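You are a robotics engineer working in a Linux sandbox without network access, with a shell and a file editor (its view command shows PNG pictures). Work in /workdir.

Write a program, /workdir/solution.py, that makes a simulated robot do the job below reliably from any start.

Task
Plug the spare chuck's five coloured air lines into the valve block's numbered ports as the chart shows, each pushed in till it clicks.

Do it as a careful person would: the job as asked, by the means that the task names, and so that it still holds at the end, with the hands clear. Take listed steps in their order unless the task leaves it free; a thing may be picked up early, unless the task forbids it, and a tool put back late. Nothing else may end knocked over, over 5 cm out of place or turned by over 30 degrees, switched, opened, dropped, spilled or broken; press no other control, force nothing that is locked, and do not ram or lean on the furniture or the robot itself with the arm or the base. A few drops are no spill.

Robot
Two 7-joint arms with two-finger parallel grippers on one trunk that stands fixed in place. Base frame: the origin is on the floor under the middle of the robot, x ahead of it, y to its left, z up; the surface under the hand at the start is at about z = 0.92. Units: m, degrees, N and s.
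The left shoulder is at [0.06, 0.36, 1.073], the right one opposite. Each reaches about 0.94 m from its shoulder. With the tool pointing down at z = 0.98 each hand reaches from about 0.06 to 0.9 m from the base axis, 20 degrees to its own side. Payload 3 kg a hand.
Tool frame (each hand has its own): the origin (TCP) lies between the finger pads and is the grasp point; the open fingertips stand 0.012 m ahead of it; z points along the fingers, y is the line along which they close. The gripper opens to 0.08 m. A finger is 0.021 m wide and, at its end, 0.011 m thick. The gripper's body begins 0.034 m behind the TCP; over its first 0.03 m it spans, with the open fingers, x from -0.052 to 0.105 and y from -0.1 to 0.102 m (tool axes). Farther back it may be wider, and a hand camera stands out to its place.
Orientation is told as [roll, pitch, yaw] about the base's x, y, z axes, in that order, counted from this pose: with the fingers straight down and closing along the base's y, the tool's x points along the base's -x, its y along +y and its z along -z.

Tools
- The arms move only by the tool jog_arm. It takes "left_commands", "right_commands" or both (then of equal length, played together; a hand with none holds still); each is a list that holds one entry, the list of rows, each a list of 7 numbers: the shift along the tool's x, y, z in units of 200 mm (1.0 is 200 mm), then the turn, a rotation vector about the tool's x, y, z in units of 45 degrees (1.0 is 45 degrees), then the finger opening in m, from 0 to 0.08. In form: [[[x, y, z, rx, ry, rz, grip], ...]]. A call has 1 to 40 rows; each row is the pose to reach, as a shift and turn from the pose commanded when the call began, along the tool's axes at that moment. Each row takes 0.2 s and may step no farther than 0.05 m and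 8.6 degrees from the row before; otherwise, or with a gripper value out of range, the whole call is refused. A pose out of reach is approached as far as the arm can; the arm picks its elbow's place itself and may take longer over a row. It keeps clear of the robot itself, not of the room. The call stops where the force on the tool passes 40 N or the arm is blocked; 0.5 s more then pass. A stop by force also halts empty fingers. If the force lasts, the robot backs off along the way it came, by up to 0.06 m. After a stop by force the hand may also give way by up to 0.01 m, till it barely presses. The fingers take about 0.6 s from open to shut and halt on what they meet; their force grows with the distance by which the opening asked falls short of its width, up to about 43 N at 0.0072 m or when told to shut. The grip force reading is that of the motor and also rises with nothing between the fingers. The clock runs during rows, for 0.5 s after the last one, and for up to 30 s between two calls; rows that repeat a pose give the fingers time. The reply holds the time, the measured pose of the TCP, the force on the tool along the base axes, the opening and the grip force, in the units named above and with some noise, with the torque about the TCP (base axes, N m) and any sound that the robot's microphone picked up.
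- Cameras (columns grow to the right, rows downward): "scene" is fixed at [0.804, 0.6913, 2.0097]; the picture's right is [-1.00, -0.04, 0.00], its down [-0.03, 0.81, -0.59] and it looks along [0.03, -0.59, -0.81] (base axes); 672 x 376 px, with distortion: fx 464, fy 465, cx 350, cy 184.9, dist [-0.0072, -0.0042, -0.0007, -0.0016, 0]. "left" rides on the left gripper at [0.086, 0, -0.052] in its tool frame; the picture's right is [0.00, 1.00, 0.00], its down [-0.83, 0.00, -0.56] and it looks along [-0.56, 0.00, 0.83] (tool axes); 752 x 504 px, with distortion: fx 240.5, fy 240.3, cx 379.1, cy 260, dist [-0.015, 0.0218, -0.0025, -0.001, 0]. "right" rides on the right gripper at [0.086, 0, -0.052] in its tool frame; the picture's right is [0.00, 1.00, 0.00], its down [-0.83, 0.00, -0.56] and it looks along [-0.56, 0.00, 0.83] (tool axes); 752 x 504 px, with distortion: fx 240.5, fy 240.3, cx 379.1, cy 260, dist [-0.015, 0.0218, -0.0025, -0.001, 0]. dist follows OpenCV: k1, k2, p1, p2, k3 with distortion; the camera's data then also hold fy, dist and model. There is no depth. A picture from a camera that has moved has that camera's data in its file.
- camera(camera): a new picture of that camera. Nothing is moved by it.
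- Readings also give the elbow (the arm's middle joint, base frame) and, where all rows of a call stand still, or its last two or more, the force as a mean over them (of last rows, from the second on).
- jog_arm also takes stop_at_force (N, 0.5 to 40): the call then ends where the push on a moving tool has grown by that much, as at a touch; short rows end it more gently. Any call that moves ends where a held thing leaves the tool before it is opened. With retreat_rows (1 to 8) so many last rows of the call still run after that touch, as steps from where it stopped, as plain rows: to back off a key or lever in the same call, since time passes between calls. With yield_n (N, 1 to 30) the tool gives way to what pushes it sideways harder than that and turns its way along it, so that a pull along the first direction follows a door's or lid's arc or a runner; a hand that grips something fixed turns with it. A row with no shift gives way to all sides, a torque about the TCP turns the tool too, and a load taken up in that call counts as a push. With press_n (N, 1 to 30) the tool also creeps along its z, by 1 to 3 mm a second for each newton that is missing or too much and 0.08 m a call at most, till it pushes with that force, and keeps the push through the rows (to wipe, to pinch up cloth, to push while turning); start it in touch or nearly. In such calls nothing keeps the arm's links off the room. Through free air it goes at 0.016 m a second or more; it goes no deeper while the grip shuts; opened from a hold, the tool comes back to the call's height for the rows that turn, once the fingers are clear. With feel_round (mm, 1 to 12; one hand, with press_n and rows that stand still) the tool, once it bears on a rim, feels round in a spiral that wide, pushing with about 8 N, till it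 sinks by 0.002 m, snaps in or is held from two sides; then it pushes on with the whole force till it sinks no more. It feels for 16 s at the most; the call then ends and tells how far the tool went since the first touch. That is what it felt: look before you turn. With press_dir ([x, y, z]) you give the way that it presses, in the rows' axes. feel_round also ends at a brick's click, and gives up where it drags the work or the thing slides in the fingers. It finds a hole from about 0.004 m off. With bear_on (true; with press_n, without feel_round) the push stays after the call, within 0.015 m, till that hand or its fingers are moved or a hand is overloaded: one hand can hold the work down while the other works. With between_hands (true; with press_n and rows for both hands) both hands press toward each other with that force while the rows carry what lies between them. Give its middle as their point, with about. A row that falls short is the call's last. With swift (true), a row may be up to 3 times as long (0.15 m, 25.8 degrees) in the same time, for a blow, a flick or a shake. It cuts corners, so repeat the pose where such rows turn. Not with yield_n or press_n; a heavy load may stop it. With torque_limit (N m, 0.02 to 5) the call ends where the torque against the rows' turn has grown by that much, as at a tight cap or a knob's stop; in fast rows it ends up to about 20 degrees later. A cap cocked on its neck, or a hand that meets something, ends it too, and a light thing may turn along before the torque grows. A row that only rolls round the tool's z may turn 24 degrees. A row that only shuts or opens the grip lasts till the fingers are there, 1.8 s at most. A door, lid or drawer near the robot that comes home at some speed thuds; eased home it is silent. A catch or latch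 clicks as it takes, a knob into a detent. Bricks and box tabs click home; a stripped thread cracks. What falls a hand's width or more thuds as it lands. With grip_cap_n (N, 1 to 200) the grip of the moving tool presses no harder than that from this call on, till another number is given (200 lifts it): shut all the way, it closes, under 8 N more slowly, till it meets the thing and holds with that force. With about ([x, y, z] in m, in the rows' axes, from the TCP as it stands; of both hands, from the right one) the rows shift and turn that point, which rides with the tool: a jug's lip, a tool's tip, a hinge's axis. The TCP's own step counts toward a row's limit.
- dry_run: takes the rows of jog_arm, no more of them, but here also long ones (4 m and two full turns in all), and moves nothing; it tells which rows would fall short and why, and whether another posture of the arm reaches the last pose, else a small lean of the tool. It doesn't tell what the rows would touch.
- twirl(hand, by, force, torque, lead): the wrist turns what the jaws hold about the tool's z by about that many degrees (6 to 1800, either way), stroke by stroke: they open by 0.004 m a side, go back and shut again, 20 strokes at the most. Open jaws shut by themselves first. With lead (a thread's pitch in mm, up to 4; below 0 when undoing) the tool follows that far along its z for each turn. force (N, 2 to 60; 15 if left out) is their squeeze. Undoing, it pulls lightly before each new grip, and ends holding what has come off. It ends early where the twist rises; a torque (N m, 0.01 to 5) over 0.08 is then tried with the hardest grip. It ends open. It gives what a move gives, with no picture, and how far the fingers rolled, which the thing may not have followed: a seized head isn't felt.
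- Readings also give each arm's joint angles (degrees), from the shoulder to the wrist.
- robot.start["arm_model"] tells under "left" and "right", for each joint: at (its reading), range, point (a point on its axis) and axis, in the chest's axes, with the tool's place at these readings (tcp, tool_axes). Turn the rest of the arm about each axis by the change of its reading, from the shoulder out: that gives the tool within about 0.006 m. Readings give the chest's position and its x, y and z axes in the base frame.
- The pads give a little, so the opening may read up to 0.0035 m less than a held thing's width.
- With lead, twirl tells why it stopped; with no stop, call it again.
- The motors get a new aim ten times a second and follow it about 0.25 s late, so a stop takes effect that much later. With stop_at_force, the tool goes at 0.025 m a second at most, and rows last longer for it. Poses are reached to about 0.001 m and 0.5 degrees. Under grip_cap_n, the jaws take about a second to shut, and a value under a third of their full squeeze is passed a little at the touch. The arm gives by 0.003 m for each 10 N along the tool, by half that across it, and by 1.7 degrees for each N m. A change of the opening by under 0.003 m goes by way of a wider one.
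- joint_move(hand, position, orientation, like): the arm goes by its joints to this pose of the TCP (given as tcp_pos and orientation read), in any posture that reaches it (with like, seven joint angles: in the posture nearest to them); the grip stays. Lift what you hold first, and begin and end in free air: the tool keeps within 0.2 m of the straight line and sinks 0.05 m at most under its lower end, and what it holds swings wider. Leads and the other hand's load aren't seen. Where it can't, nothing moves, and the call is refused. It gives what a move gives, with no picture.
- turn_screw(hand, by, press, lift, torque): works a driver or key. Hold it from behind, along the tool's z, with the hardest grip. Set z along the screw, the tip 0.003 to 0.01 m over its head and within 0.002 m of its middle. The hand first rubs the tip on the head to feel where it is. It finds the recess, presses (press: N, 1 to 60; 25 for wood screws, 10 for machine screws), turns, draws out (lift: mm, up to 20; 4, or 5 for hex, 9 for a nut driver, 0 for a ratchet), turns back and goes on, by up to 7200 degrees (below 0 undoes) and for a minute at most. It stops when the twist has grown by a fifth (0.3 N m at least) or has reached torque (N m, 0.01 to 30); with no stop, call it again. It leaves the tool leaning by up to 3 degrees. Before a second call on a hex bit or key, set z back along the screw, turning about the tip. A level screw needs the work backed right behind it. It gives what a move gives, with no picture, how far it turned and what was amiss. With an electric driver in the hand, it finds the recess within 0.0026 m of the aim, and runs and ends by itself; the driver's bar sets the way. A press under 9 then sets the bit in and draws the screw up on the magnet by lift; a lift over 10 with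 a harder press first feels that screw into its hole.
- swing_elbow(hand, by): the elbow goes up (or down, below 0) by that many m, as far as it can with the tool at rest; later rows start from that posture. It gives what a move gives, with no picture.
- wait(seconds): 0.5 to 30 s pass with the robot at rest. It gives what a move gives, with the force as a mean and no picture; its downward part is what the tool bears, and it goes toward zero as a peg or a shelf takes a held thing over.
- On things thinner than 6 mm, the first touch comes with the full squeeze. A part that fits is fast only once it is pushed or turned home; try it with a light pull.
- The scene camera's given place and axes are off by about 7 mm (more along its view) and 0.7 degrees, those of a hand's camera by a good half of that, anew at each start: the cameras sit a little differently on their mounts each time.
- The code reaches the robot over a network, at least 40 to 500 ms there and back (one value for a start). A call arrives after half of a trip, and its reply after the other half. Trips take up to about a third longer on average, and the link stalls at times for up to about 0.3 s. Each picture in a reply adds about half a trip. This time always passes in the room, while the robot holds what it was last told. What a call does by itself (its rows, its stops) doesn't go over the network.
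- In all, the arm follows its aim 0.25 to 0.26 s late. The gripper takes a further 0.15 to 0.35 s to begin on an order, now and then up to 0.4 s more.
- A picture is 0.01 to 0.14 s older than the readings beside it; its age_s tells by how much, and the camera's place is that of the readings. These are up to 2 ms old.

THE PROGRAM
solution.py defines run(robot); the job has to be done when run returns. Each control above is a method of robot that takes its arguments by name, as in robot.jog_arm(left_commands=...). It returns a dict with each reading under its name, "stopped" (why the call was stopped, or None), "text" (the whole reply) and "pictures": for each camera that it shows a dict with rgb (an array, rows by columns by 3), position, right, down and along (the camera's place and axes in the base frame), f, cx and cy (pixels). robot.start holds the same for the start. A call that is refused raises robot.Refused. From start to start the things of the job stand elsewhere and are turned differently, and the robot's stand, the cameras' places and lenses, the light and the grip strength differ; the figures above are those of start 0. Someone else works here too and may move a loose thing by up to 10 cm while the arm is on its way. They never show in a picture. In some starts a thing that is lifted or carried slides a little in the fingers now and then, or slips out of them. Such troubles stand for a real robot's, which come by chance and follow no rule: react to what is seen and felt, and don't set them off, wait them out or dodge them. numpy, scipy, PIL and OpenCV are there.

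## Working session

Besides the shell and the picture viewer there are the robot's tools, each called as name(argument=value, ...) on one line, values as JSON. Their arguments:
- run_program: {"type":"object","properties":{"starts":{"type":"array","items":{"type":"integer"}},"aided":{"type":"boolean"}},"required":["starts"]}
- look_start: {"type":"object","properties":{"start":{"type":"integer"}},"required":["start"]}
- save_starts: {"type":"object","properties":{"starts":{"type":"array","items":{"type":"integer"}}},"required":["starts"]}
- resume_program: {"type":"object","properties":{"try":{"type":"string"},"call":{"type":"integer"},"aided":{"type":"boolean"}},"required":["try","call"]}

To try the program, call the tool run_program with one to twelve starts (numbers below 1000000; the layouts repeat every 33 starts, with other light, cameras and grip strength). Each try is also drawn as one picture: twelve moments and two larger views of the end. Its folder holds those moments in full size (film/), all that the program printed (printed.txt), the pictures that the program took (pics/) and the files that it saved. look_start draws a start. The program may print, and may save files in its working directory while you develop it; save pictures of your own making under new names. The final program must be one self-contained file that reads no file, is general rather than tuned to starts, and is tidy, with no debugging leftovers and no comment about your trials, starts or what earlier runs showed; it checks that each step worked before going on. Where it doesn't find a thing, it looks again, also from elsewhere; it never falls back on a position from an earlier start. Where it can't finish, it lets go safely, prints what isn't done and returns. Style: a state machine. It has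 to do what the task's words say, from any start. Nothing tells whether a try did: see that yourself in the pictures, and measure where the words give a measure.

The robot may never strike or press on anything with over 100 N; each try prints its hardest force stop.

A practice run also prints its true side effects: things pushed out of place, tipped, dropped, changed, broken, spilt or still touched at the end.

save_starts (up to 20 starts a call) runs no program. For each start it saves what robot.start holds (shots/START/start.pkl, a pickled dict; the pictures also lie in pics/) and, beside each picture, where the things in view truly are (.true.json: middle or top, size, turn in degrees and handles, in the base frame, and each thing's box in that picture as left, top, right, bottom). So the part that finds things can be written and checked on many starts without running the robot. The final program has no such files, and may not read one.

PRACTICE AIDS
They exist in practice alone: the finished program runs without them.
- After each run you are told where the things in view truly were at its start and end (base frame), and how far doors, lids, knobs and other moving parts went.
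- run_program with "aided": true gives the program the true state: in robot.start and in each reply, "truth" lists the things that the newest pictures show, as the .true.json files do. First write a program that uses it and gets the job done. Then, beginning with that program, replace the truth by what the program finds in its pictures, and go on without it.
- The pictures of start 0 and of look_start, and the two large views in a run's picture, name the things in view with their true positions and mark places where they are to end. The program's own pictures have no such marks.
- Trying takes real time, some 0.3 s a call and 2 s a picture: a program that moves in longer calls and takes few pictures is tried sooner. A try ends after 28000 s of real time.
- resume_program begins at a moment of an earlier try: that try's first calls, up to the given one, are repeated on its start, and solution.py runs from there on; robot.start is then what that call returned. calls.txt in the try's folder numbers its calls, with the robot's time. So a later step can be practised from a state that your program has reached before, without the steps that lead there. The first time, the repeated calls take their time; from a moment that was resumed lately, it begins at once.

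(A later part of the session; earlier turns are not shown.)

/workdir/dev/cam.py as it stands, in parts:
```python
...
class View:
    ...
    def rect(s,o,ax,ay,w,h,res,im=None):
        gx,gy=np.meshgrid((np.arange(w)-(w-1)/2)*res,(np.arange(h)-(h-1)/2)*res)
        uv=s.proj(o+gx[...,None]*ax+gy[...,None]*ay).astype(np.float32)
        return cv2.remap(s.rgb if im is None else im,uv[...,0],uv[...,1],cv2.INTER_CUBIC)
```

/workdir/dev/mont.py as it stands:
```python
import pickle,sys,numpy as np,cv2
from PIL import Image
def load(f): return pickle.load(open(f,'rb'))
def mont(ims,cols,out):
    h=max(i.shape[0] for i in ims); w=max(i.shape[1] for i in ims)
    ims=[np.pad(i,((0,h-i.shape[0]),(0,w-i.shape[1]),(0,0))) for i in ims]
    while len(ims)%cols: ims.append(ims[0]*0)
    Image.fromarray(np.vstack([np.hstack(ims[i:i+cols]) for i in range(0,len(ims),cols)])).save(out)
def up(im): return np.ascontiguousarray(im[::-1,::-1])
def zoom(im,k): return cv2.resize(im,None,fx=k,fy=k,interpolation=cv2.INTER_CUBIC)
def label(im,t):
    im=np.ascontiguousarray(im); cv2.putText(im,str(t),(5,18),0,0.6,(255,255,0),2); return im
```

run_program(starts=[3], aided=true)

```text
start 3: the program ran to its end; ended at 38 s after 26 calls; force stops 0; side effects: none; picture: runs/005_start3/film.png
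truly, at the start (base frame, m): yellow air line middle [0.334, -0.222, 0.927]; yellow air plug middle [0.377, -0.278, 0.927], turned -97.0 degrees; blue air line middle [0.34, -0.248, 0.923]; blue air plug middle [0.421, -0.337, 0.927], turned -90.0 degrees; white air line middle [0.317, -0.262, 0.923]; white air plug middle [0.387, -0.38, 0.927], turned -88.0 degrees; red air line middle [0.311, -0.273, 0.923]; red air plug middle [0.405, -0.42, 0.927], turned -95.0 degrees; green air line middle [0.296, -0.296, 0.923]; green air plug middle [0.384, -0.486, 0.927], turned -90.0 degrees; port chart middle [0.461, 0.019, 0.987], turned -92.0 degrees; nail brush middle [0.56, -0.36, 0.937], turned -90.0 degrees; hex key middle [0.56, -0.51, 0.922], turned -80.0 degrees; sponge middle [0.65, -0.49, 0.936]; finished parts tray middle [0.64, -0.05, 0.935], turned -90.0 degrees; air supply valve middle [0.656, -0.641, 0.982], turned to 90.0 degrees (shut 0.0, open 90.0)
truly, at the end (base frame, m): yellow air line middle [0.334, -0.222, 0.927]; yellow air plug middle [0.377, -0.278, 0.927], turned -97.0 degrees; blue air line middle [0.34, -0.248, 0.923]; blue air plug middle [0.421, -0.337, 0.927], turned -90.0 degrees; white air line middle [0.317, -0.262, 0.923]; white air plug middle [0.387, -0.38, 0.927], turned -88.0 degrees; red air line middle [0.311, -0.273, 0.923]; red air plug middle [0.405, -0.42, 0.927], turned -95.0 degrees; green air line middle [0.296, -0.296, 0.923]; green air plug middle [0.384, -0.486, 0.927], turned -90.0 degrees; hex key middle [0.56, -0.51, 0.922], turned -80.0 degrees; air supply valve middle [0.656, -0.641, 0.982], turned to 90.0 degrees (shut 0.0, open 90.0); nail brush middle [0.56, -0.36, 0.937], turned -90.0 degrees; sponge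 middle [0.65, -0.49, 0.936]; chuck valve middle [0.654, -0.728, 0.982], turned to 0.0 degrees (shut 0.0, open 90.0); port chart middle [0.461, 0.019, 0.987], turned -92.0 degrees
truly, parts that move: air supply valve turns from 0 (shut) to 90 (open) degrees: 90 at the start, 90 to 90 on the way, 90 at the end; chuck valve turns from 0 (shut) to 90 (open) degrees: 0 at the start, 0 to 0 on the way, 0 at the end; blow button slides from 0 (shut) to 5 (open) mm: -0 at the start, -0 to -0 on the way, -0 at the end
go right [ 0.45 -0.33  1.15] -> [ 0.4498 -0.3306  1.1501] [0.0, 0.0, -0.1] F [0.2, -1.0, -0.3] gap 0.0198 None [-3.2, -30.6, 6.3, 136.9, 3.4, 73.6, 1.3] t 1.8
go left [ 0.45 -0.08  1.2 ] -> [ 0.4497 -0.0805  1.2006] [-0.1, -35.1, -90.1] F [-0.3, -0.4, -0.9] gap 0.0798 None [42.4, -8.4, 0.6, 117.7, 33.4, 50.3, -64.2] t 5.3
go left [ 0.45 -0.13  1.24] -> [ 0.4496 -0.129   1.2395] [0.3, -44.7, -89.9] F [-0.2, -0.2, -0.3] gap 0.0798 None [44.3, -5.5, 1.6, 112.5, 42.6, 46.0, -66.8] t 7.5
go left [ 0.45 -0.08  1.26] -> [ 0.4507 -0.0805  1.2596] [0.1, -35.3, -90.0] F [-0.9, -0.3, -0.7] gap 0.0798 None [41.4, -9.1, 0.7, 110.5, 30.7, 57.2, -59.9] t 9.3
go right [ 0.45 -0.33  1.15] -> [ 0.4504 -0.3293  1.1498] [0.1, 0.1, 90.2] F [0.2, -0.1, 0.6] gap 0.0299 None [14.9, -30.6, -8.7, 136.7, -4.6, 73.7, -81.5] t 13.1
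go right [ 0.45 -0.33  1.15] -> [ 0.4498 -0.33    1.15  ] [0.1, 0.0, -0.1] F [-0.5, 0.5, -0.7] gap 0.0796 None [-2.6, -30.5, 5.8, 136.9, 3.2, 73.6, 1.6] t 17.3
go left [0.48 0.1  1.28] -> [0.4804 0.0995 1.2807] [-0.1, 0.2, 0.1] F [0.7, -0.3, -0.3] gap 0.0798 None [24.1, -10.4, 6.7, 99.3, 1.4, 91.2, 30.8] t 20.4
go right [ 0.5  -0.33  1.1 ] -> [ 0.5005 -0.3299  1.0999] [0.2, 34.0, 0.1] F [0.4, -0.1, -0.6] gap 0.0796 None [-3.1, 2.6, 6.2, 109.0, 1.7, 102.4, 3.0] t 22.5
go right [ 0.42 -0.36  1.04] -> [ 0.4194 -0.3607  1.0396] [-0.2, 33.7, -0.1] F [0.0, 0.0, 0.3] gap 0.0796 None [-4.6, -8.8, 4.4, 131.3, 0.3, 91.2, -0.5] t 24.5
go right [ 0.42 -0.28  1.08] -> [ 0.4209 -0.2794  1.08  ] [-0.2, 0.1, 29.9] F [-0.2, -0.2, -0.2] gap 0.0796 None [5.2, -32.4, 6.8, 148.6, 3.9, 63.8, -20.6] t 27.2
go right [ 0.45 -0.4   1.08] -> [ 0.4498 -0.4004  1.0797] [0.2, 0.1, 70.0] F [0.9, -0.2, -0.2] gap 0.0796 None [6.4, -28.2, -11.3, 145.1, -6.0, 63.0, -70.8] t 29.8
go right [ 0.45 -0.56  1.06] -> [ 0.4497 -0.5608  1.0607] [0.0, -0.1, 90.0] F [-1.1, -0.2, 0.8] gap 0.0796 None [3.5, -20.8, -29.1, 139.5, -11.5, 59.4, -108.1] t 32.2
go right [ 0.4  -0.56  0.98] -> [ 0.4007 -0.5598  0.979 ] [0.1, -0.1, 79.9] F [0.2, -0.6, -0.1] gap 0.0796 None [-1.1, -21.3, -30.2, 153.2, -14.4, 46.5, -99.4] t 34.3
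go right [ 0.4  -0.56  1.1 ] -> [ 0.3995 -0.5592  1.1002] [0.0, -0.4, 0.3] F [-0.6, 0.1, 0.2] gap 0.0796 None [-15.9, -29.5, -13.0, 142.9, -6.8, 65.8, -24.9] t 37.7
```

```bash
cd /workdir; cat > dev/t2.py <<'EOF'
import sys; sys.path.insert(0,'dev')
from mont import *; from cam import *
d='runs/005_start3/'
c=np.load('dev/c3.npy')
def grid(im,res,step=0.01):
    im=np.ascontiguousarray(im); h,w=im.shape[:2]; o=im.copy()
    for k in range(-30,31):
        x=int(round((w-1)/2+k*step/res)); y=int(round((h-1)/2+k*step/res))
        col=(255,0,0) if k==0 else (0,255,255) if k%5==0 else (0,160,0)
        cv2.line(o,(x,0),(x,h),col,1); cv2.line(o,(0,y),(w,y),col,1)
    return cv2.addWeighted(im,0.7,o,0.3,0)
if __name__=='__main__':
    X,Y,Z=np.eye(3)
    ims=[label(grid(View(load(d+n+'.pkl')['pic']).rect(np.array([0.45,-0.33,1.15])+0.05*Z,-X,-Z,750,560,0.0004),0.0004),n) for n in ['h0','h1','h3']]
    ims+=[label(up(load(d+n+'.pkl')['pic']['rgb']),n) for n in ['h0','t3','t5']]
    mont(ims,2,'v/a.png')
EOF
python3 dev/t2.py
```

```text
(no output)
```

View /workdir/v/a.png

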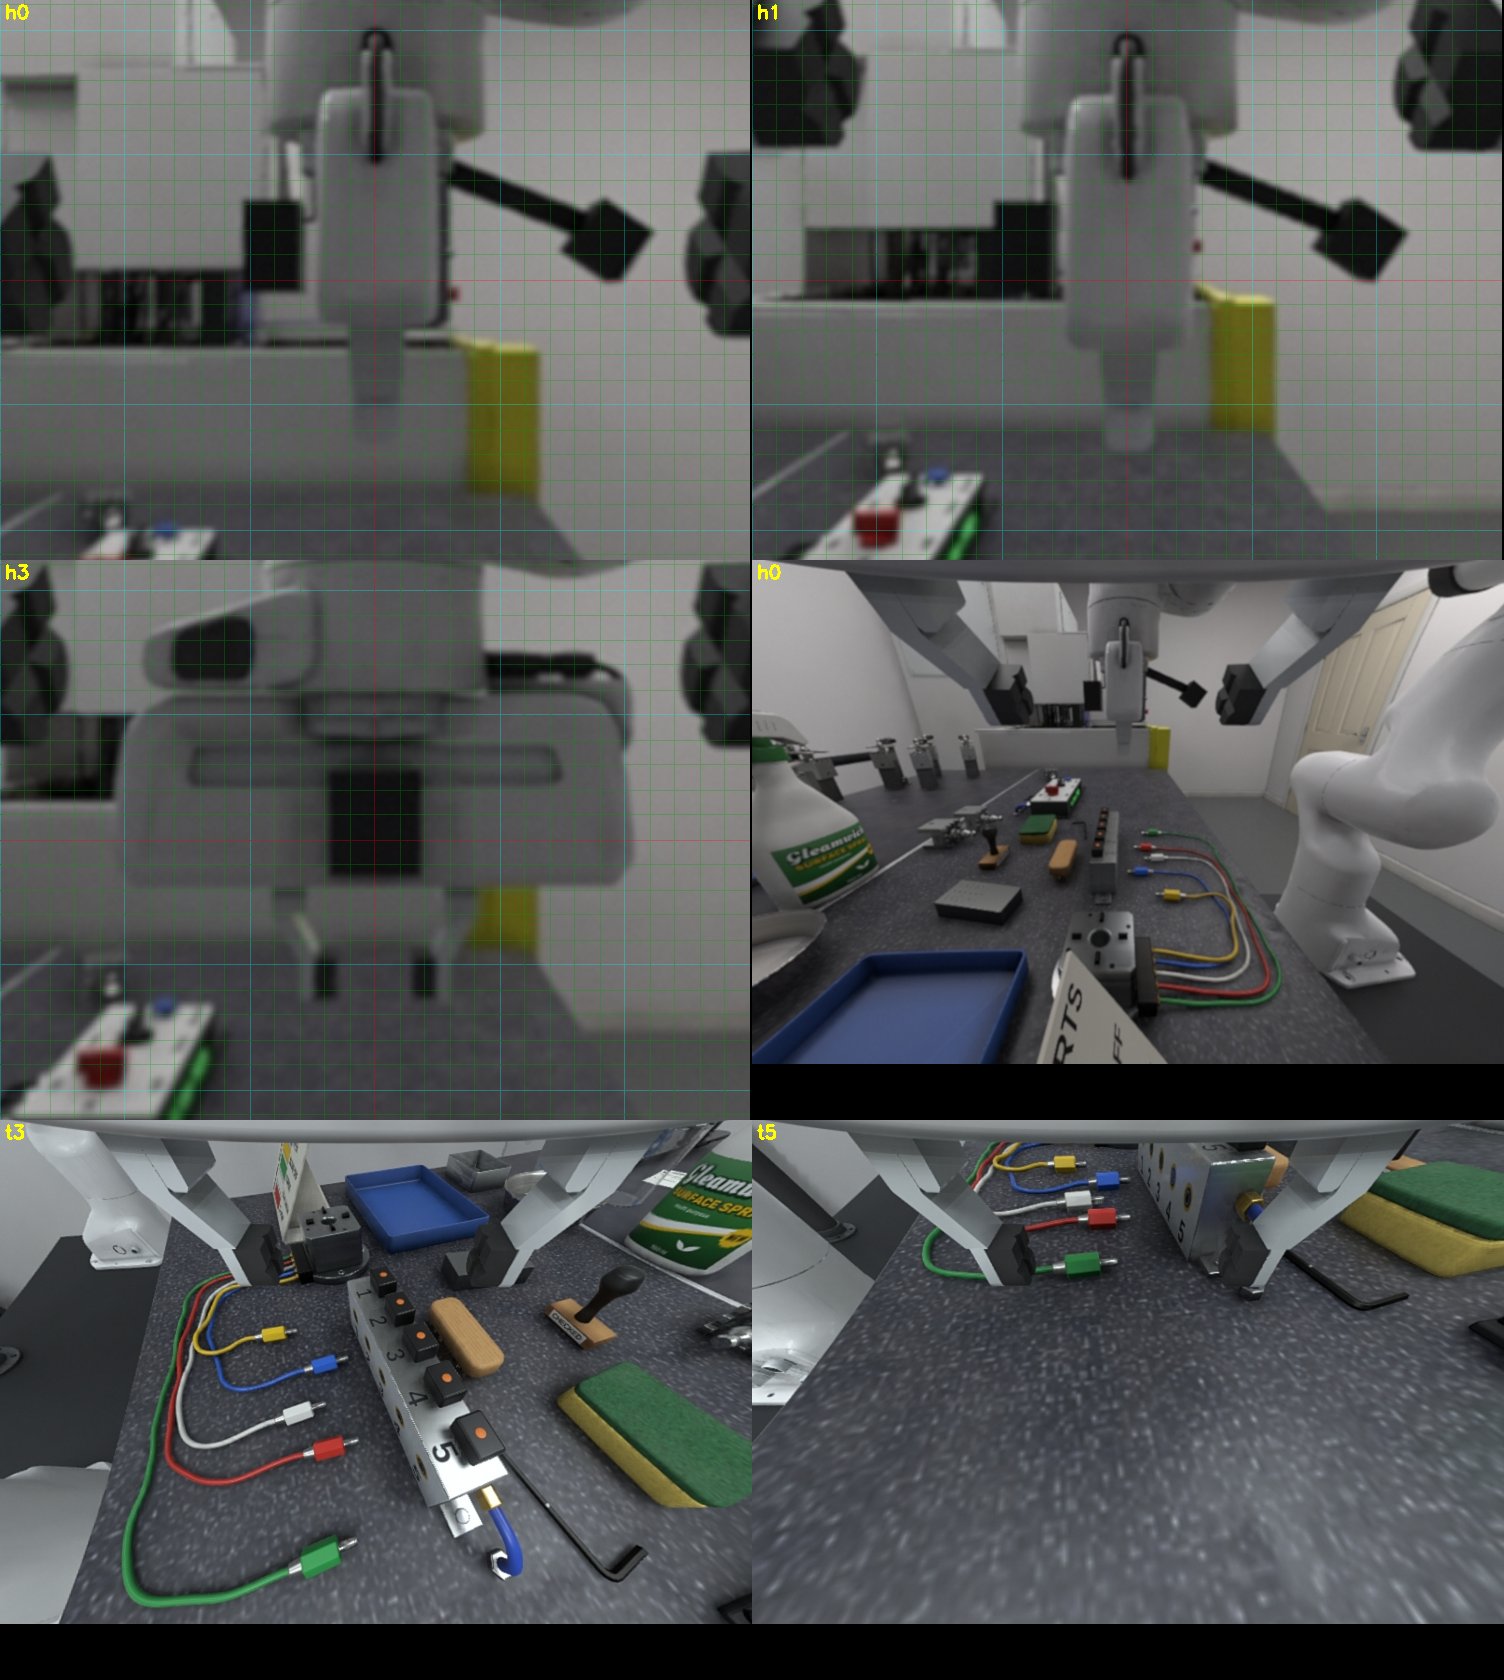

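```bash
cd /workdir; cat > dev/t3.py <<'EOF'
import sys; sys.path.insert(0,'dev')
from t2 import *
X,Y,Z=np.eye(3)
def V(n,dd=d): return View(load(dd+n+'.pkl')['pic'],c)
ims=[]
ims.append(label(grid(V('t1').rect(np.array([0.421,-0.337,0.927]),X,-Y,750,300,0.0001),0.0001,0.005),'blue top'))
ims.append(label(grid(V('t5').rect(np.array([0.384,-0.486,0.927]),X,np.array([0,-0.5,-0.866]),750,300,0.0001),0.0001,0.005),'green side'))
ims.append(label(grid(V('t3').rect(np.array([0.384,-0.486,0.927]),X,-Y,750,300,0.0001),0.0001,0.005),'green top'))
ims.append(label(grid(V('t1').rect(np.array([0.387,-0.380,0.927]),X,-Y,750,300,0.0001),0.0001,0.005),'white top'))
mont(ims,2,'v/a.png')
ims=[]
ims.append(label(grid(V('t0').rect(np.array([0.4622,-0.3097,0.98]),-Y,-X,1500,600,0.00035),0.00035),'t0 z.98'))
ims.append(label(grid(V('t2').rect(np.array([0.4622,-0.3097,0.98]),-Y,-X,1500,600,0.00035),0.00035),'t2 z.98'))
ims.append(label(grid(V('t4').rect(np.array([0.4622,-0.4615-0.011,0.98]),X,-Z,1500,500,0.0002),0.0002),'t4'))
mont(ims,1,'v/b.png')
EOF
python3 dev/t3.py
```

```text
(no output)
```

View /workdir/v/a.png

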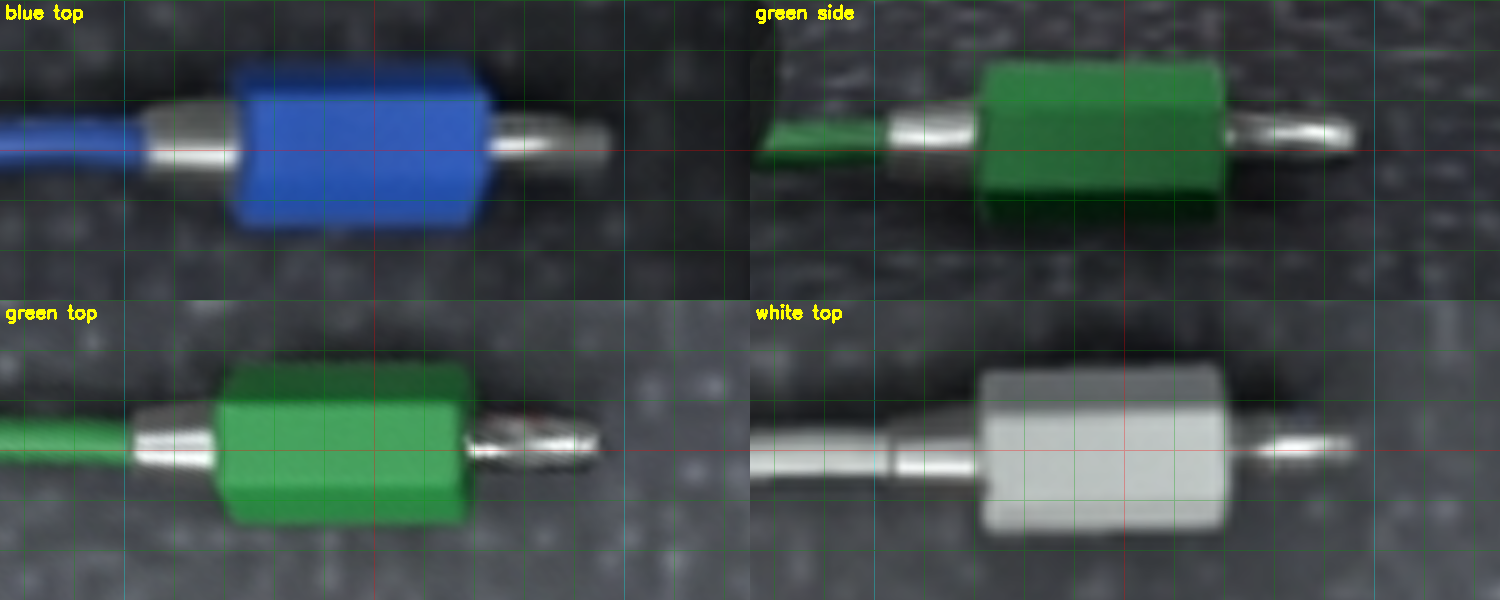

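View /workdir/v/b.png

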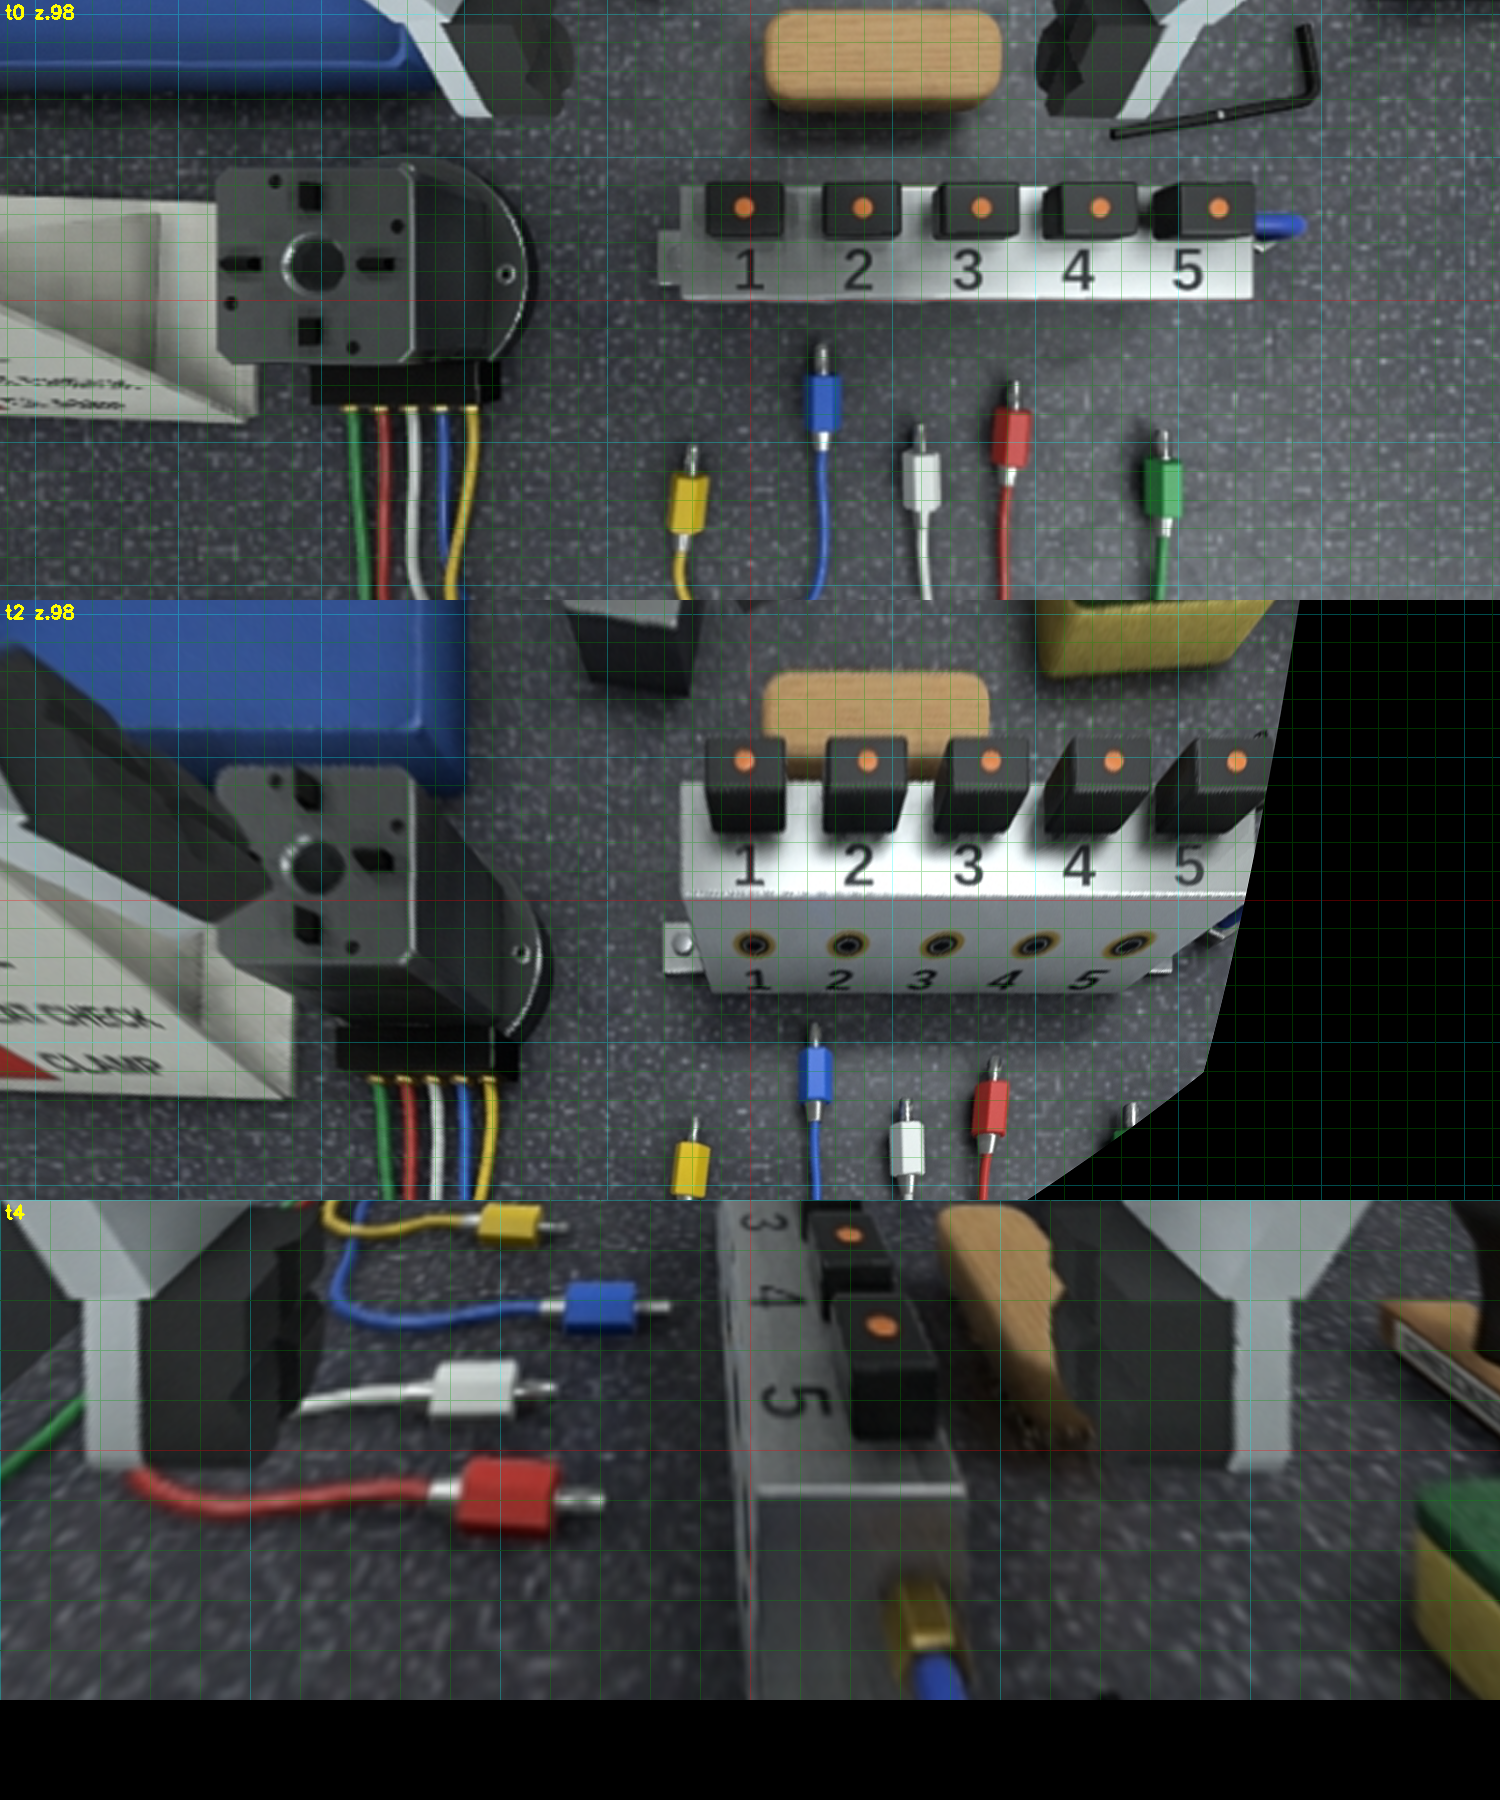

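```bash
cd /workdir; cat > dev/base.py <<'EOF'
import pickle, time
import numpy as np, cv2
from scipy.spatial.transform import Rotation as Rot
np.set_printoptions(suppress=True,precision=4,linewidth=200)
R0 = np.diag([-1.,1.,-1.])
X,Y,Z=np.eye(3)
def rot_of(rpy): return Rot.from_euler('xyz', rpy, degrees=True).as_matrix() @ R0
def tool_rot(yaw, lean=0., roll=0.):
    return Rot.from_euler('xyz', [roll,-lean,yaw], degrees=True).as_matrix() @ R0
KNOWN=('t:','left_','right_','chest','right joints','left joints')
class Arm:
    def __init__(s, robot, hand):
        s.r=robot; s.h=hand; s.last=robot.start; s.grip=float(np.clip(robot.start[hand+'_finger_gap'],0,0.08)); s.n=0
        s.sync()
    def sync(s): s.cp,s.cR=s.p,s.R
    @property
    def p(s): return np.array(s.last[s.h+'_tcp_pos'])
    @property
    def R(s): return rot_of(s.last[s.h+'_orientation'])
    def rows(s, p, R, grip, step=0.04, turn=8., hold=0):
        p0,Ra=s.cp,s.cR
        d=Ra.T@(np.array(p)-p0); w=Rot.from_matrix(Ra.T@R).as_rotvec(degrees=True)
        n=max(1,int(np.ceil(max(np.linalg.norm(d)/step,np.linalg.norm(w)/turn))))
        rows=[[*(d*k/n/0.2),*(w*k/n/45),grip] for k in range(1,n+1)]
        rows+= [rows[-1]]*hold
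        return [[float(x) for x in r] for r in rows]
    def show(s,tag):
        L=s.last
        print(tag,s.h[0],'cmd',s.cp,'err',np.round((s.p-s.cp)*1000,1),L[s.h+'_orientation'],'F',L[s.h+'_wrist_force'],'T',L[s.h+'_wrist_torque'],'gap',L[s.h+'_finger_gap'],L[s.h+'_finger_force'],L['stopped'],'j4',L[s.h+'_joint angles'][3],'t',L['t'],[l for l in L['text'].split('\n') if not l.startswith(KNOWN)])
    def go(s,p=None,R=None,grip=None,step=0.04,turn=8.,hold=0,**kw):
        if R is None: R=s.cR
        if p is None: p=s.cp
        if grip is not None: s.grip=grip
        s.last=s.r.jog_arm(**{s.h+'_commands':[s.rows(p,R,s.grip,step,turn,hold)]},**kw)
        s.cp,s.cR=np.array(p,float),R
        s.show('go')
        if s.last['stopped']: s.sync()
        return s.last
    def wait(s,t=0.5):
        s.last=s.r.wait(seconds=t); s.show('wait')
    def snap(s,name,cam=None,what=None):
        r=s.r.camera(camera=cam or s.h)
        pic=r['pictures'][cam or s.h]
        pickle.dump(dict(pic=pic,p=s.p,R=s.R,gap=s.last[s.h+'_finger_gap'],truth=r.get('truth'),text=r['text']),open(f'{name}.pkl','wb'))
        if what: print('   ',name,[{k:v for k,v in t.items() if k not in('name','box')} for t in r.get('truth',[]) if t['name']==what+' air plug'])
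        return r
EOF
cat > dev/e3.py <<'EOF'
def run(robot):
    T={t['name']:t for t in robot.start['truth']}
    a=Arm(robot,'right'); b=Arm(robot,'left')
    port=np.array([0.4622,-0.3097,0.956])
    b.go([0.42,-0.12,1.12],tool_rot(-90,15),0.08,hold=1)
    c=np.array(T['blue air plug']['centre'])-0.002*X
    R=tool_rot(0,10); off=-0.008*R[:,2]-0.001*X
    a.go(c+off+0.05*Z,R,0.03,hold=1); a.wait()
    a.go(c+off,step=0.015,stop_at_force=5); a.wait(); a.snap('g0',what='blue'); b.snap('l0')
    a.go(grip=0.0); a.wait(); a.snap('g1',what='blue'); b.snap('l1')
    a.go(c+off+0.029*Z,step=0.015); a.wait(); a.snap('g2',what='blue'); b.snap('l2')
    pre=port+off-0.025*X
    a.go(pre-0.005*X,step=0.015); a.wait(); a.snap('g3',what='blue'); b.snap('l3')
    for k in range(-1,18):
        r=a.go(pre+0.001*k*X,hold=2)
        if abs(r['right_wrist_force'][0])>25: break
    a.snap('g4',what='blue'); b.snap('l4')
    for k in range(6):
        r=a.go(a.cp-0.001*X,hold=2)
        if r['right_wrist_force'][0]>6: break
    a.snap('g5',what='blue')
    a.go(grip=0.03); a.go(a.cp+0.06*Z-0.02*X); a.snap('g6',what='blue'); b.snap('l6')
EOF
cat dev/base.py dev/e3.py > solution.py
```

```text
(no output)
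```

run_program(starts=[3], aided=true)

```text
start 3: the program ran to its end; ended at 58 s after 51 calls; force stops 0; side effects: none; picture: runs/006_start3/film.png
truly, at the start (base frame, m): yellow air line middle [0.334, -0.222, 0.927]; yellow air plug middle [0.377, -0.278, 0.927], turned -97.0 degrees; blue air line middle [0.34, -0.248, 0.923]; blue air plug middle [0.421, -0.337, 0.927], turned -90.0 degrees; white air line middle [0.317, -0.262, 0.923]; white air plug middle [0.387, -0.38, 0.927], turned -88.0 degrees; red air line middle [0.311, -0.273, 0.923]; red air plug middle [0.405, -0.42, 0.927], turned -95.0 degrees; green air line middle [0.296, -0.296, 0.923]; green air plug middle [0.384, -0.486, 0.927], turned -90.0 degrees; port chart middle [0.461, 0.019, 0.987], turned -92.0 degrees; nail brush middle [0.56, -0.36, 0.937], turned -90.0 degrees; hex key middle [0.56, -0.51, 0.922], turned -80.0 degrees; sponge middle [0.65, -0.49, 0.936]; finished parts tray middle [0.64, -0.05, 0.935], turned -90.0 degrees; air supply valve middle [0.656, -0.641, 0.982], turned to 90.0 degrees (shut 0.0, open 90.0)
truly, at the end (base frame, m): yellow air line middle [0.334, -0.22, 0.929]; yellow air plug middle [0.378, -0.278, 0.928], turned -99.0 degrees; blue air line middle [0.353, -0.241, 0.93]; blue air plug middle [0.452, -0.31, 0.956], turned -90.0 degrees; white air line middle [0.317, -0.262, 0.923]; white air plug middle [0.387, -0.38, 0.927], turned -88.0 degrees; red air line middle [0.311, -0.273, 0.923]; red air plug middle [0.405, -0.42, 0.927], turned -95.0 degrees; green air line middle [0.296, -0.296, 0.923]; green air plug middle [0.384, -0.486, 0.927], turned -90.0 degrees; nail brush middle [0.56, -0.36, 0.937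], turned -90.0 degrees; port chart middle [0.461, 0.019, 0.987], turned -92.0 degrees; finished workpiece middle [0.66, -0.26, 0.933], turned -10.0 degrees; hex key middle [0.56, -0.51, 0.922], turned -80.0 degrees; rubber stamp middle [0.7, -0.38, 0.959], turned -90.0 degrees; sponge middle [0.65, -0.49, 0.936]
truly, parts that move: air supply valve turns from 0 (shut) to 90 (open) degrees: 90 at the start, 90 to 90 on the way, 90 at the end
T [-0.01, 0.03, -0.04] gap 0.0145 31.2 None j4 162.4 t 39.1 []
go r cmd [ 0.4478 -0.3097  0.9639] err [-4.  -0.4  0.1] [0.0, -9.6, -0.2] F [-13.0, -1.7, 1.7] T [0.01, 0.04, -0.05] gap 0.0145 30.7 None j4 162.4 t 40.4 []
go r cmd [ 0.4488 -0.3097  0.9639] err [-2.7 -0.2  0.1] [0.0, -9.7, -0.3] F [-9.6, -2.4, 2.0] T [-0.04, 0.02, -0.04] gap 0.0145 30.8 None j4 162.1 t 41.8 []
go r cmd [ 0.4498 -0.3097  0.9639] err [-2.6 -0.5 -0.2] [0.0, -9.7, -0.2] F [-9.9, -1.3, 2.3] T [0.01, 0.04, -0.05] gap 0.0145 30.9 None j4 161.9 t 43.1 ['heard: snap']
go r cmd [ 0.4508 -0.3097  0.9639] err [-2.7 -0.5  0. ] [0.0, -9.7, -0.2] F [-9.5, -1.2, 3.5] T [0.01, 0.01, -0.02] gap 0.0145 31.4 None j4 161.7 t 44.4 []
go r cmd [ 0.4518 -0.3097  0.9639] err [-3.7 -0.5  0. ] [0.0, -9.6, -0.2] F [-17.2, -2.3, 4.5] T [-0.01, 0.0, 0.02] gap 0.0145 30.5 None j4 161.6 t 45.7 []
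    g4 [{'centre': [0.452, -0.31, 0.956], 'size': [0.016, 0.014, 0.046], 'yaw': -90.0, 'tilt': 90, 'foot_top_z': [0.949, 0.963]}]
go r cmd [ 0.4508 -0.3097  0.9639] err [-2.7 -0.5  0. ] [0.0, -9.7, -0.2] F [-11.9, -2.5, 2.3] T [-0.01, 0.02, 0.03] gap 0.0145 31.2 None j4 161.7 t 47.7 []
go r cmd [ 0.4498 -0.3097  0.9639] err [-1.7 -0.5  0. ] [0.0, -9.8, -0.1] F [-7.2, -0.7, 1.4] T [0.03, -0.02, -0.02] gap 0.0145 31.0 None j4 161.8 t 49.0 []
go r cmd [ 0.4488 -0.3097  0.9639] err [-0.7 -0.5  0. ] [0.0, -9.8, -0.2] F [-5.0, -1.6, 1.8] T [-0.02, 0.04, 0.01] gap 0.0145 30.9 None j4 161.8 t 50.3 []
go r cmd [ 0.4478 -0.3097  0.9639] err [ 0.3 -0.5 -0.1] [0.1, -9.9, -0.2] F [-0.2, -0.2, -0.5] T [-0.01, 0.02, 0.03] gap 0.0145 30.7 None j4 161.9 t 51.6 []
go r cmd [ 0.4468 -0.3097  0.9639] err [ 1.3 -0.5 -0.1] [0.1, -10.0, -0.2] F [3.5, -1.1, -0.9] T [-0.01, -0.03, 0.0] gap 0.0145 31.2 None j4 162.0 t 52.9 []
go r cmd [ 0.4458 -0.3097  0.9639] err [ 2.2 -0.5 -0.1] [0.1, -10.1, -0.2] F [7.2, -0.3, -2.2] T [-0.01, -0.03, 0.0] gap 0.0145 30.2 None j4 162.1 t 54.2 []
    g5 [{'centre': [0.452, -0.31, 0.956], 'size': [0.016, 0.014, 0.046], 'yaw': -90.0, 'tilt': 90, 'foot_top_z': [0.949, 0.963]}]
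go r cmd [ 0.4458 -0.3097  0.9639] err [ 2.3 -0.5 -0.1] [0.1, -10.1, -0.2] F [0.3, -0.1, 0.6] T [0.02, -0.03, 0.0] gap 0.0296 0.0 None j4 162.1 t 56.3 []
go r cmd [ 0.4258 -0.3097  1.0239] err [ 0.1  0.1 -0.7] [0.1, -10.2, -0.2] F [0.7, -0.2, -0.7] T [0.01, -0.01, -0.02] gap 0.0296 0.0 None j4 161.6 t 57.5 []
    g6 [{'centre': [0.452, -0.31, 0.956], 'size': [0.016, 0.014, 0.046], 'yaw': -90.0, 'tilt': 90, 'foot_top_z': [0.949, 0.963]}]
```

```bash
cd /workdir; head -36 runs/006_start3/printed.txt; python3 -c "
import sys; sys.path.insert(0,'dev')
from mont import *
d='runs/006_start3/'
mont([label(zoom(up(load(d+n+'.pkl')['pic']['rgb'])[40:220,256:496],3),n) for n in ['g0','g1','g2','g3','g4','g6']],2,'v/a.png')
mont([label(up(load(d+n+'.pkl')['pic']['rgb']),n) for n in ['l0','l3','l4','l6']],2,'v/b.png')
"
```

```text
go l cmd [ 0.42 -0.12  1.12] err [-0.1  0.5  0.5] [0.0, -15.0, -90.2] F [-0.2, 0.8, -0.1] T [-0.03, -0.01, 0.01] gap 0.0798 0.1 None j4 113.4 t 3.2 []
go r cmd [ 0.4166 -0.337   0.9849] err [ 0.1 -0.2  0.2] [0.1, -9.9, -0.2] F [0.3, 0.4, -0.1] T [0.02, 0.04, -0.02] gap 0.0304 0.0 None j4 166.4 t 5.6 []
wait r cmd [ 0.4166 -0.337   0.9849] err [ 0.1 -0.1  0.3] [0.1, -9.9, -0.2] F [0.2, -0.4, 0.6] T [0.01, 0.0, 0.0] gap 0.0304 0.0 None j4 166.4 t 6.8 []
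go r cmd [ 0.4166 -0.337   0.9349] err [-0.   0.3  0.6] [0.1, -9.9, -0.2] F [0.4, 0.6, 0.1] T [-0.02, 0.02, 0.01] gap 0.0304 0.1 None j4 169.0 t 9.5 []
wait r cmd [ 0.4166 -0.337   0.9349] err [-0.   0.3  0.1] [0.1, -9.9, -0.2] F [-0.1, -0.5, 0.0] T [-0.04, -0.01, -0.03] gap 0.0304 0.2 None j4 169.0 t 10.7 []
    g0 [{'centre': [0.421, -0.337, 0.927], 'size': [0.016, 0.014, 0.046], 'yaw': -90.0, 'tilt': 90, 'foot_top_z': [0.92, 0.934]}]
go r cmd [ 0.4166 -0.337   0.9349] err [ 0.1  0.2 -0.1] [0.1, -9.9, -0.2] F [0.0, -0.1, 0.0] T [0.0, -0.01, 0.02] gap 0.0145 31.3 None j4 169.0 t 12.7 []
wait r cmd [ 0.4166 -0.337   0.9349] err [0.1 0.2 0. ] [0.1, -9.9, -0.2] F [-0.6, 0.4, -0.5] T [0.0, 0.01, -0.02] gap 0.0145 30.8 None j4 169.0 t 13.8 []
    g1 [{'centre': [0.421, -0.337, 0.927], 'size': [0.016, 0.014, 0.046], 'yaw': -90.0, 'tilt': 90, 'foot_top_z': [0.92, 0.934]}]
go r cmd [ 0.4166 -0.337   0.9639] err [-0.5  0.  -0.2] [0.1, -9.9, -0.2] F [-1.0, -0.2, -1.6] T [-0.01, 0.0, -0.01] gap 0.0145 31.7 None j4 167.8 t 15.6 []
wait r cmd [ 0.4166 -0.337   0.9639] err [-0.7 -0.4  0.5] [0.1, -9.9, -0.2] F [0.6, -0.1, 0.2] T [-0.01, -0.02, 0.02] gap 0.0145 31.1 None j4 167.8 t 16.8 []
    g2 [{'centre': [0.42, -0.337, 0.957], 'size': [0.016, 0.014, 0.046], 'yaw': -90.0, 'tilt': 90, 'foot_top_z': [0.95, 0.964]}]
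go r cmd [ 0.4298 -0.3097  0.9639] err [-0.2  0.2  0.2] [0.1, -9.9, -0.1] F [-0.1, 0.0, -0.1] T [0.02, -0.02, 0.01] gap 0.0145 31.1 None j4 165.0 t 18.7 []
wait r cmd [ 0.4298 -0.3097  0.9639] err [-0.2  0.2  0.1] [0.1, -9.9, -0.2] F [0.0, 0.3, 0.3] T [-0.04, 0.02, 0.04] gap 0.0145 30.8 None j4 165.0 t 20.0 []
    g3 [{'centre': [0.434, -0.309, 0.956], 'size': [0.016, 0.014, 0.046], 'yaw': -90.0, 'tilt': 90, 'foot_top_z': [0.949, 0.963]}]
go r cmd [ 0.4338 -0.3097  0.9639] err [-0.2 -0.2  0.1] [0.1, -9.9, -0.2] F [-0.3, -0.1, -0.2] T [0.02, 0.0, 0.0] gap 0.0145 30.9 None j4 164.4 t 21.9 []
go r cmd [ 0.4348 -0.3097  0.9639] err [0.1 0.3 0. ] [0.1, -9.9, -0.2] F [-0.1, 0.5, -0.9] T [0.0, 0.02, 0.0] gap 0.0145 30.3 None j4 164.1 t 23.3 []
go r cmd [ 0.4358 -0.3097  0.9639] err [-0.1 -0.3 -0.1] [0.1, -9.9, -0.2] F [-0.2, 0.2, 0.3] T [-0.01, 0.02, 0.03] gap 0.0145 30.9 None j4 164.0 t 24.6 []
go r cmd [ 0.4368 -0.3097  0.9639] err [ 0.1 -0.2 -0.2] [0.1, -9.9, -0.2] F [-0.2, -2.0, -0.8] T [-0.02, 0.0, -0.02] gap 0.0145 31.2 None j4 163.8 t 25.9 []
go r cmd [ 0.4378 -0.3097  0.9639] err [ 0.3 -0.1 -0.3] [0.1, -9.9, -0.3] F [-2.3, -1.0, 0.5] T [-0.02, -0.01, -0.05] gap 0.0145 30.6 None j4 163.6 t 27.2 []
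go r cmd [ 0.4388 -0.3097  0.9639] err [-0.1 -0.3 -0.3] [0.1, -9.9, -0.3] F [-3.7, -1.6, 0.4] T [-0.03, 0.0, -0.04] gap 0.0145 30.7 None j4 163.5 t 28.5 []
go r cmd [ 0.4398 -0.3097  0.9639] err [-0.8 -0.3 -0.3] [0.1, -9.9, -0.3] F [-4.3, -1.6, 1.1] T [0.04, -0.04, -0.02] gap 0.0145 30.5 None j4 163.4 t 29.8 []
go r cmd [ 0.4408 -0.3097  0.9639] err [-0.5 -0.2 -0.1] [0.1, -9.9, -0.2] F [-2.4, -0.7, 1.0] T [-0.02, 0.01, 0.02] gap 0.0145 30.9 None j4 163.2 t 31.1 []
go r cmd [ 0.4418 -0.3097  0.9639] err [-0.8 -0.2  0. ] [0.1, -9.9, -0.3] F [-3.2, -1.7, 0.5] T [-0.02, 0.01, -0.04] gap 0.0145 31.0 None j4 163.1 t 32.5 []
go r cmd [ 0.4428 -0.3097  0.9639] err [-1.4 -0.3  0. ] [0.1, -9.8, -0.3] F [-4.0, -1.3, 0.1] T [0.03, 0.02, -0.05] gap 0.0145 31.2 None j4 163.0 t 33.8 []
go r cmd [ 0.4438 -0.3097  0.9639] err [-1.7 -0.3  0. ] [0.1, -9.8, -0.2] F [-6.5, -0.1, 0.2] T [0.0, 0.03, 0.04] gap 0.0145 31.1 None j4 162.8 t 35.1 []
go r cmd [ 0.4448 -0.3097  0.9639] err [-2.2 -0.2  0. ] [0.0, -9.8, -0.3] F [-8.3, -2.9, 1.5] T [-0.02, 0.01, -0.07] gap 0.0145 30.9 None j4 162.7 t 36.4 []
go r cmd [ 0.4458 -0.3097  0.9639] err [-2.5 -0.4  0. ] [0.0, -9.7, -0.2] F [-11.0, -1.7, 1.4] T [-0.03, 0.06, 0.0] gap 0.0145 31.1 None j4 162.5 t 37.8 []
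go r cmd [ 0.4468 -0.3097  0.9639] err [-3.2 -0.4  0.1] [0.0, -9.7, -0.2] F [-12.1, -1.5, 1.4] T [-0.01, 0.03, -0.04] gap 0.0145 31.2 None j4 162.4 t 39.1 []
go r cmd [ 0.4478 -0.3097  0.9639] err [-4.  -0.4  0.1] [0.0, -9.6, -0.2] F [-13.0, -1.7, 1.7] T [0.01, 0.04, -0.05] gap 0.0145 30.7 None j4 162.4 t 40.4 []
go r cmd [ 0.4488 -0.3097  0.9639] err [-2.7 -0.2  0.1] [0.0, -9.7, -0.3] F [-9.6, -2.4, 2.0] T [-0.04, 0.02, -0.04] gap 0.0145 30.8 None j4 162.1 t 41.8 []
go r cmd [ 0.4498 -0.3097  0.9639] err [-2.6 -0.5 -0.2] [0.0, -9.7, -0.2] F [-9.9, -1.3, 2.3] T [0.01, 0.04, -0.05] gap 0.0145 30.9 None j4 161.9 t 43.1 ['heard: snap']
go r cmd [ 0.4508 -0.3097  0.9639] err [-2.7 -0.5  0. ] [0.0, -9.7, -0.2] F [-9.5, -1.2, 3.5] T [0.01, 0.01, -0.02] gap 0.0145 31.4 None j4 161.7 t 44.4 []
go r cmd [ 0.4518 -0.3097  0.9639] err [-3.7 -0.5  0. ] [0.0, -9.6, -0.2] F [-17.2, -2.3, 4.5] T [-0.01, 0.0, 0.02] gap 0.0145 30.5 None j4 161.6 t 45.7 []
    g4 [{'centre': [0.452, -0.31, 0.956], 'size': [0.016, 0.014, 0.046], 'yaw': -90.0, 'tilt': 90, 'foot_top_z': [0.949, 0.963]}]
go r cmd [ 0.4508 -0.3097  0.9639] err [-2.7 -0.5  0. ] [0.0, -9.7, -0.2] F [-11.9, -2.5, 2.3] T [-0.01, 0.02, 0.03] gap 0.0145 31.2 None j4 161.7 t 47.7 []
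```

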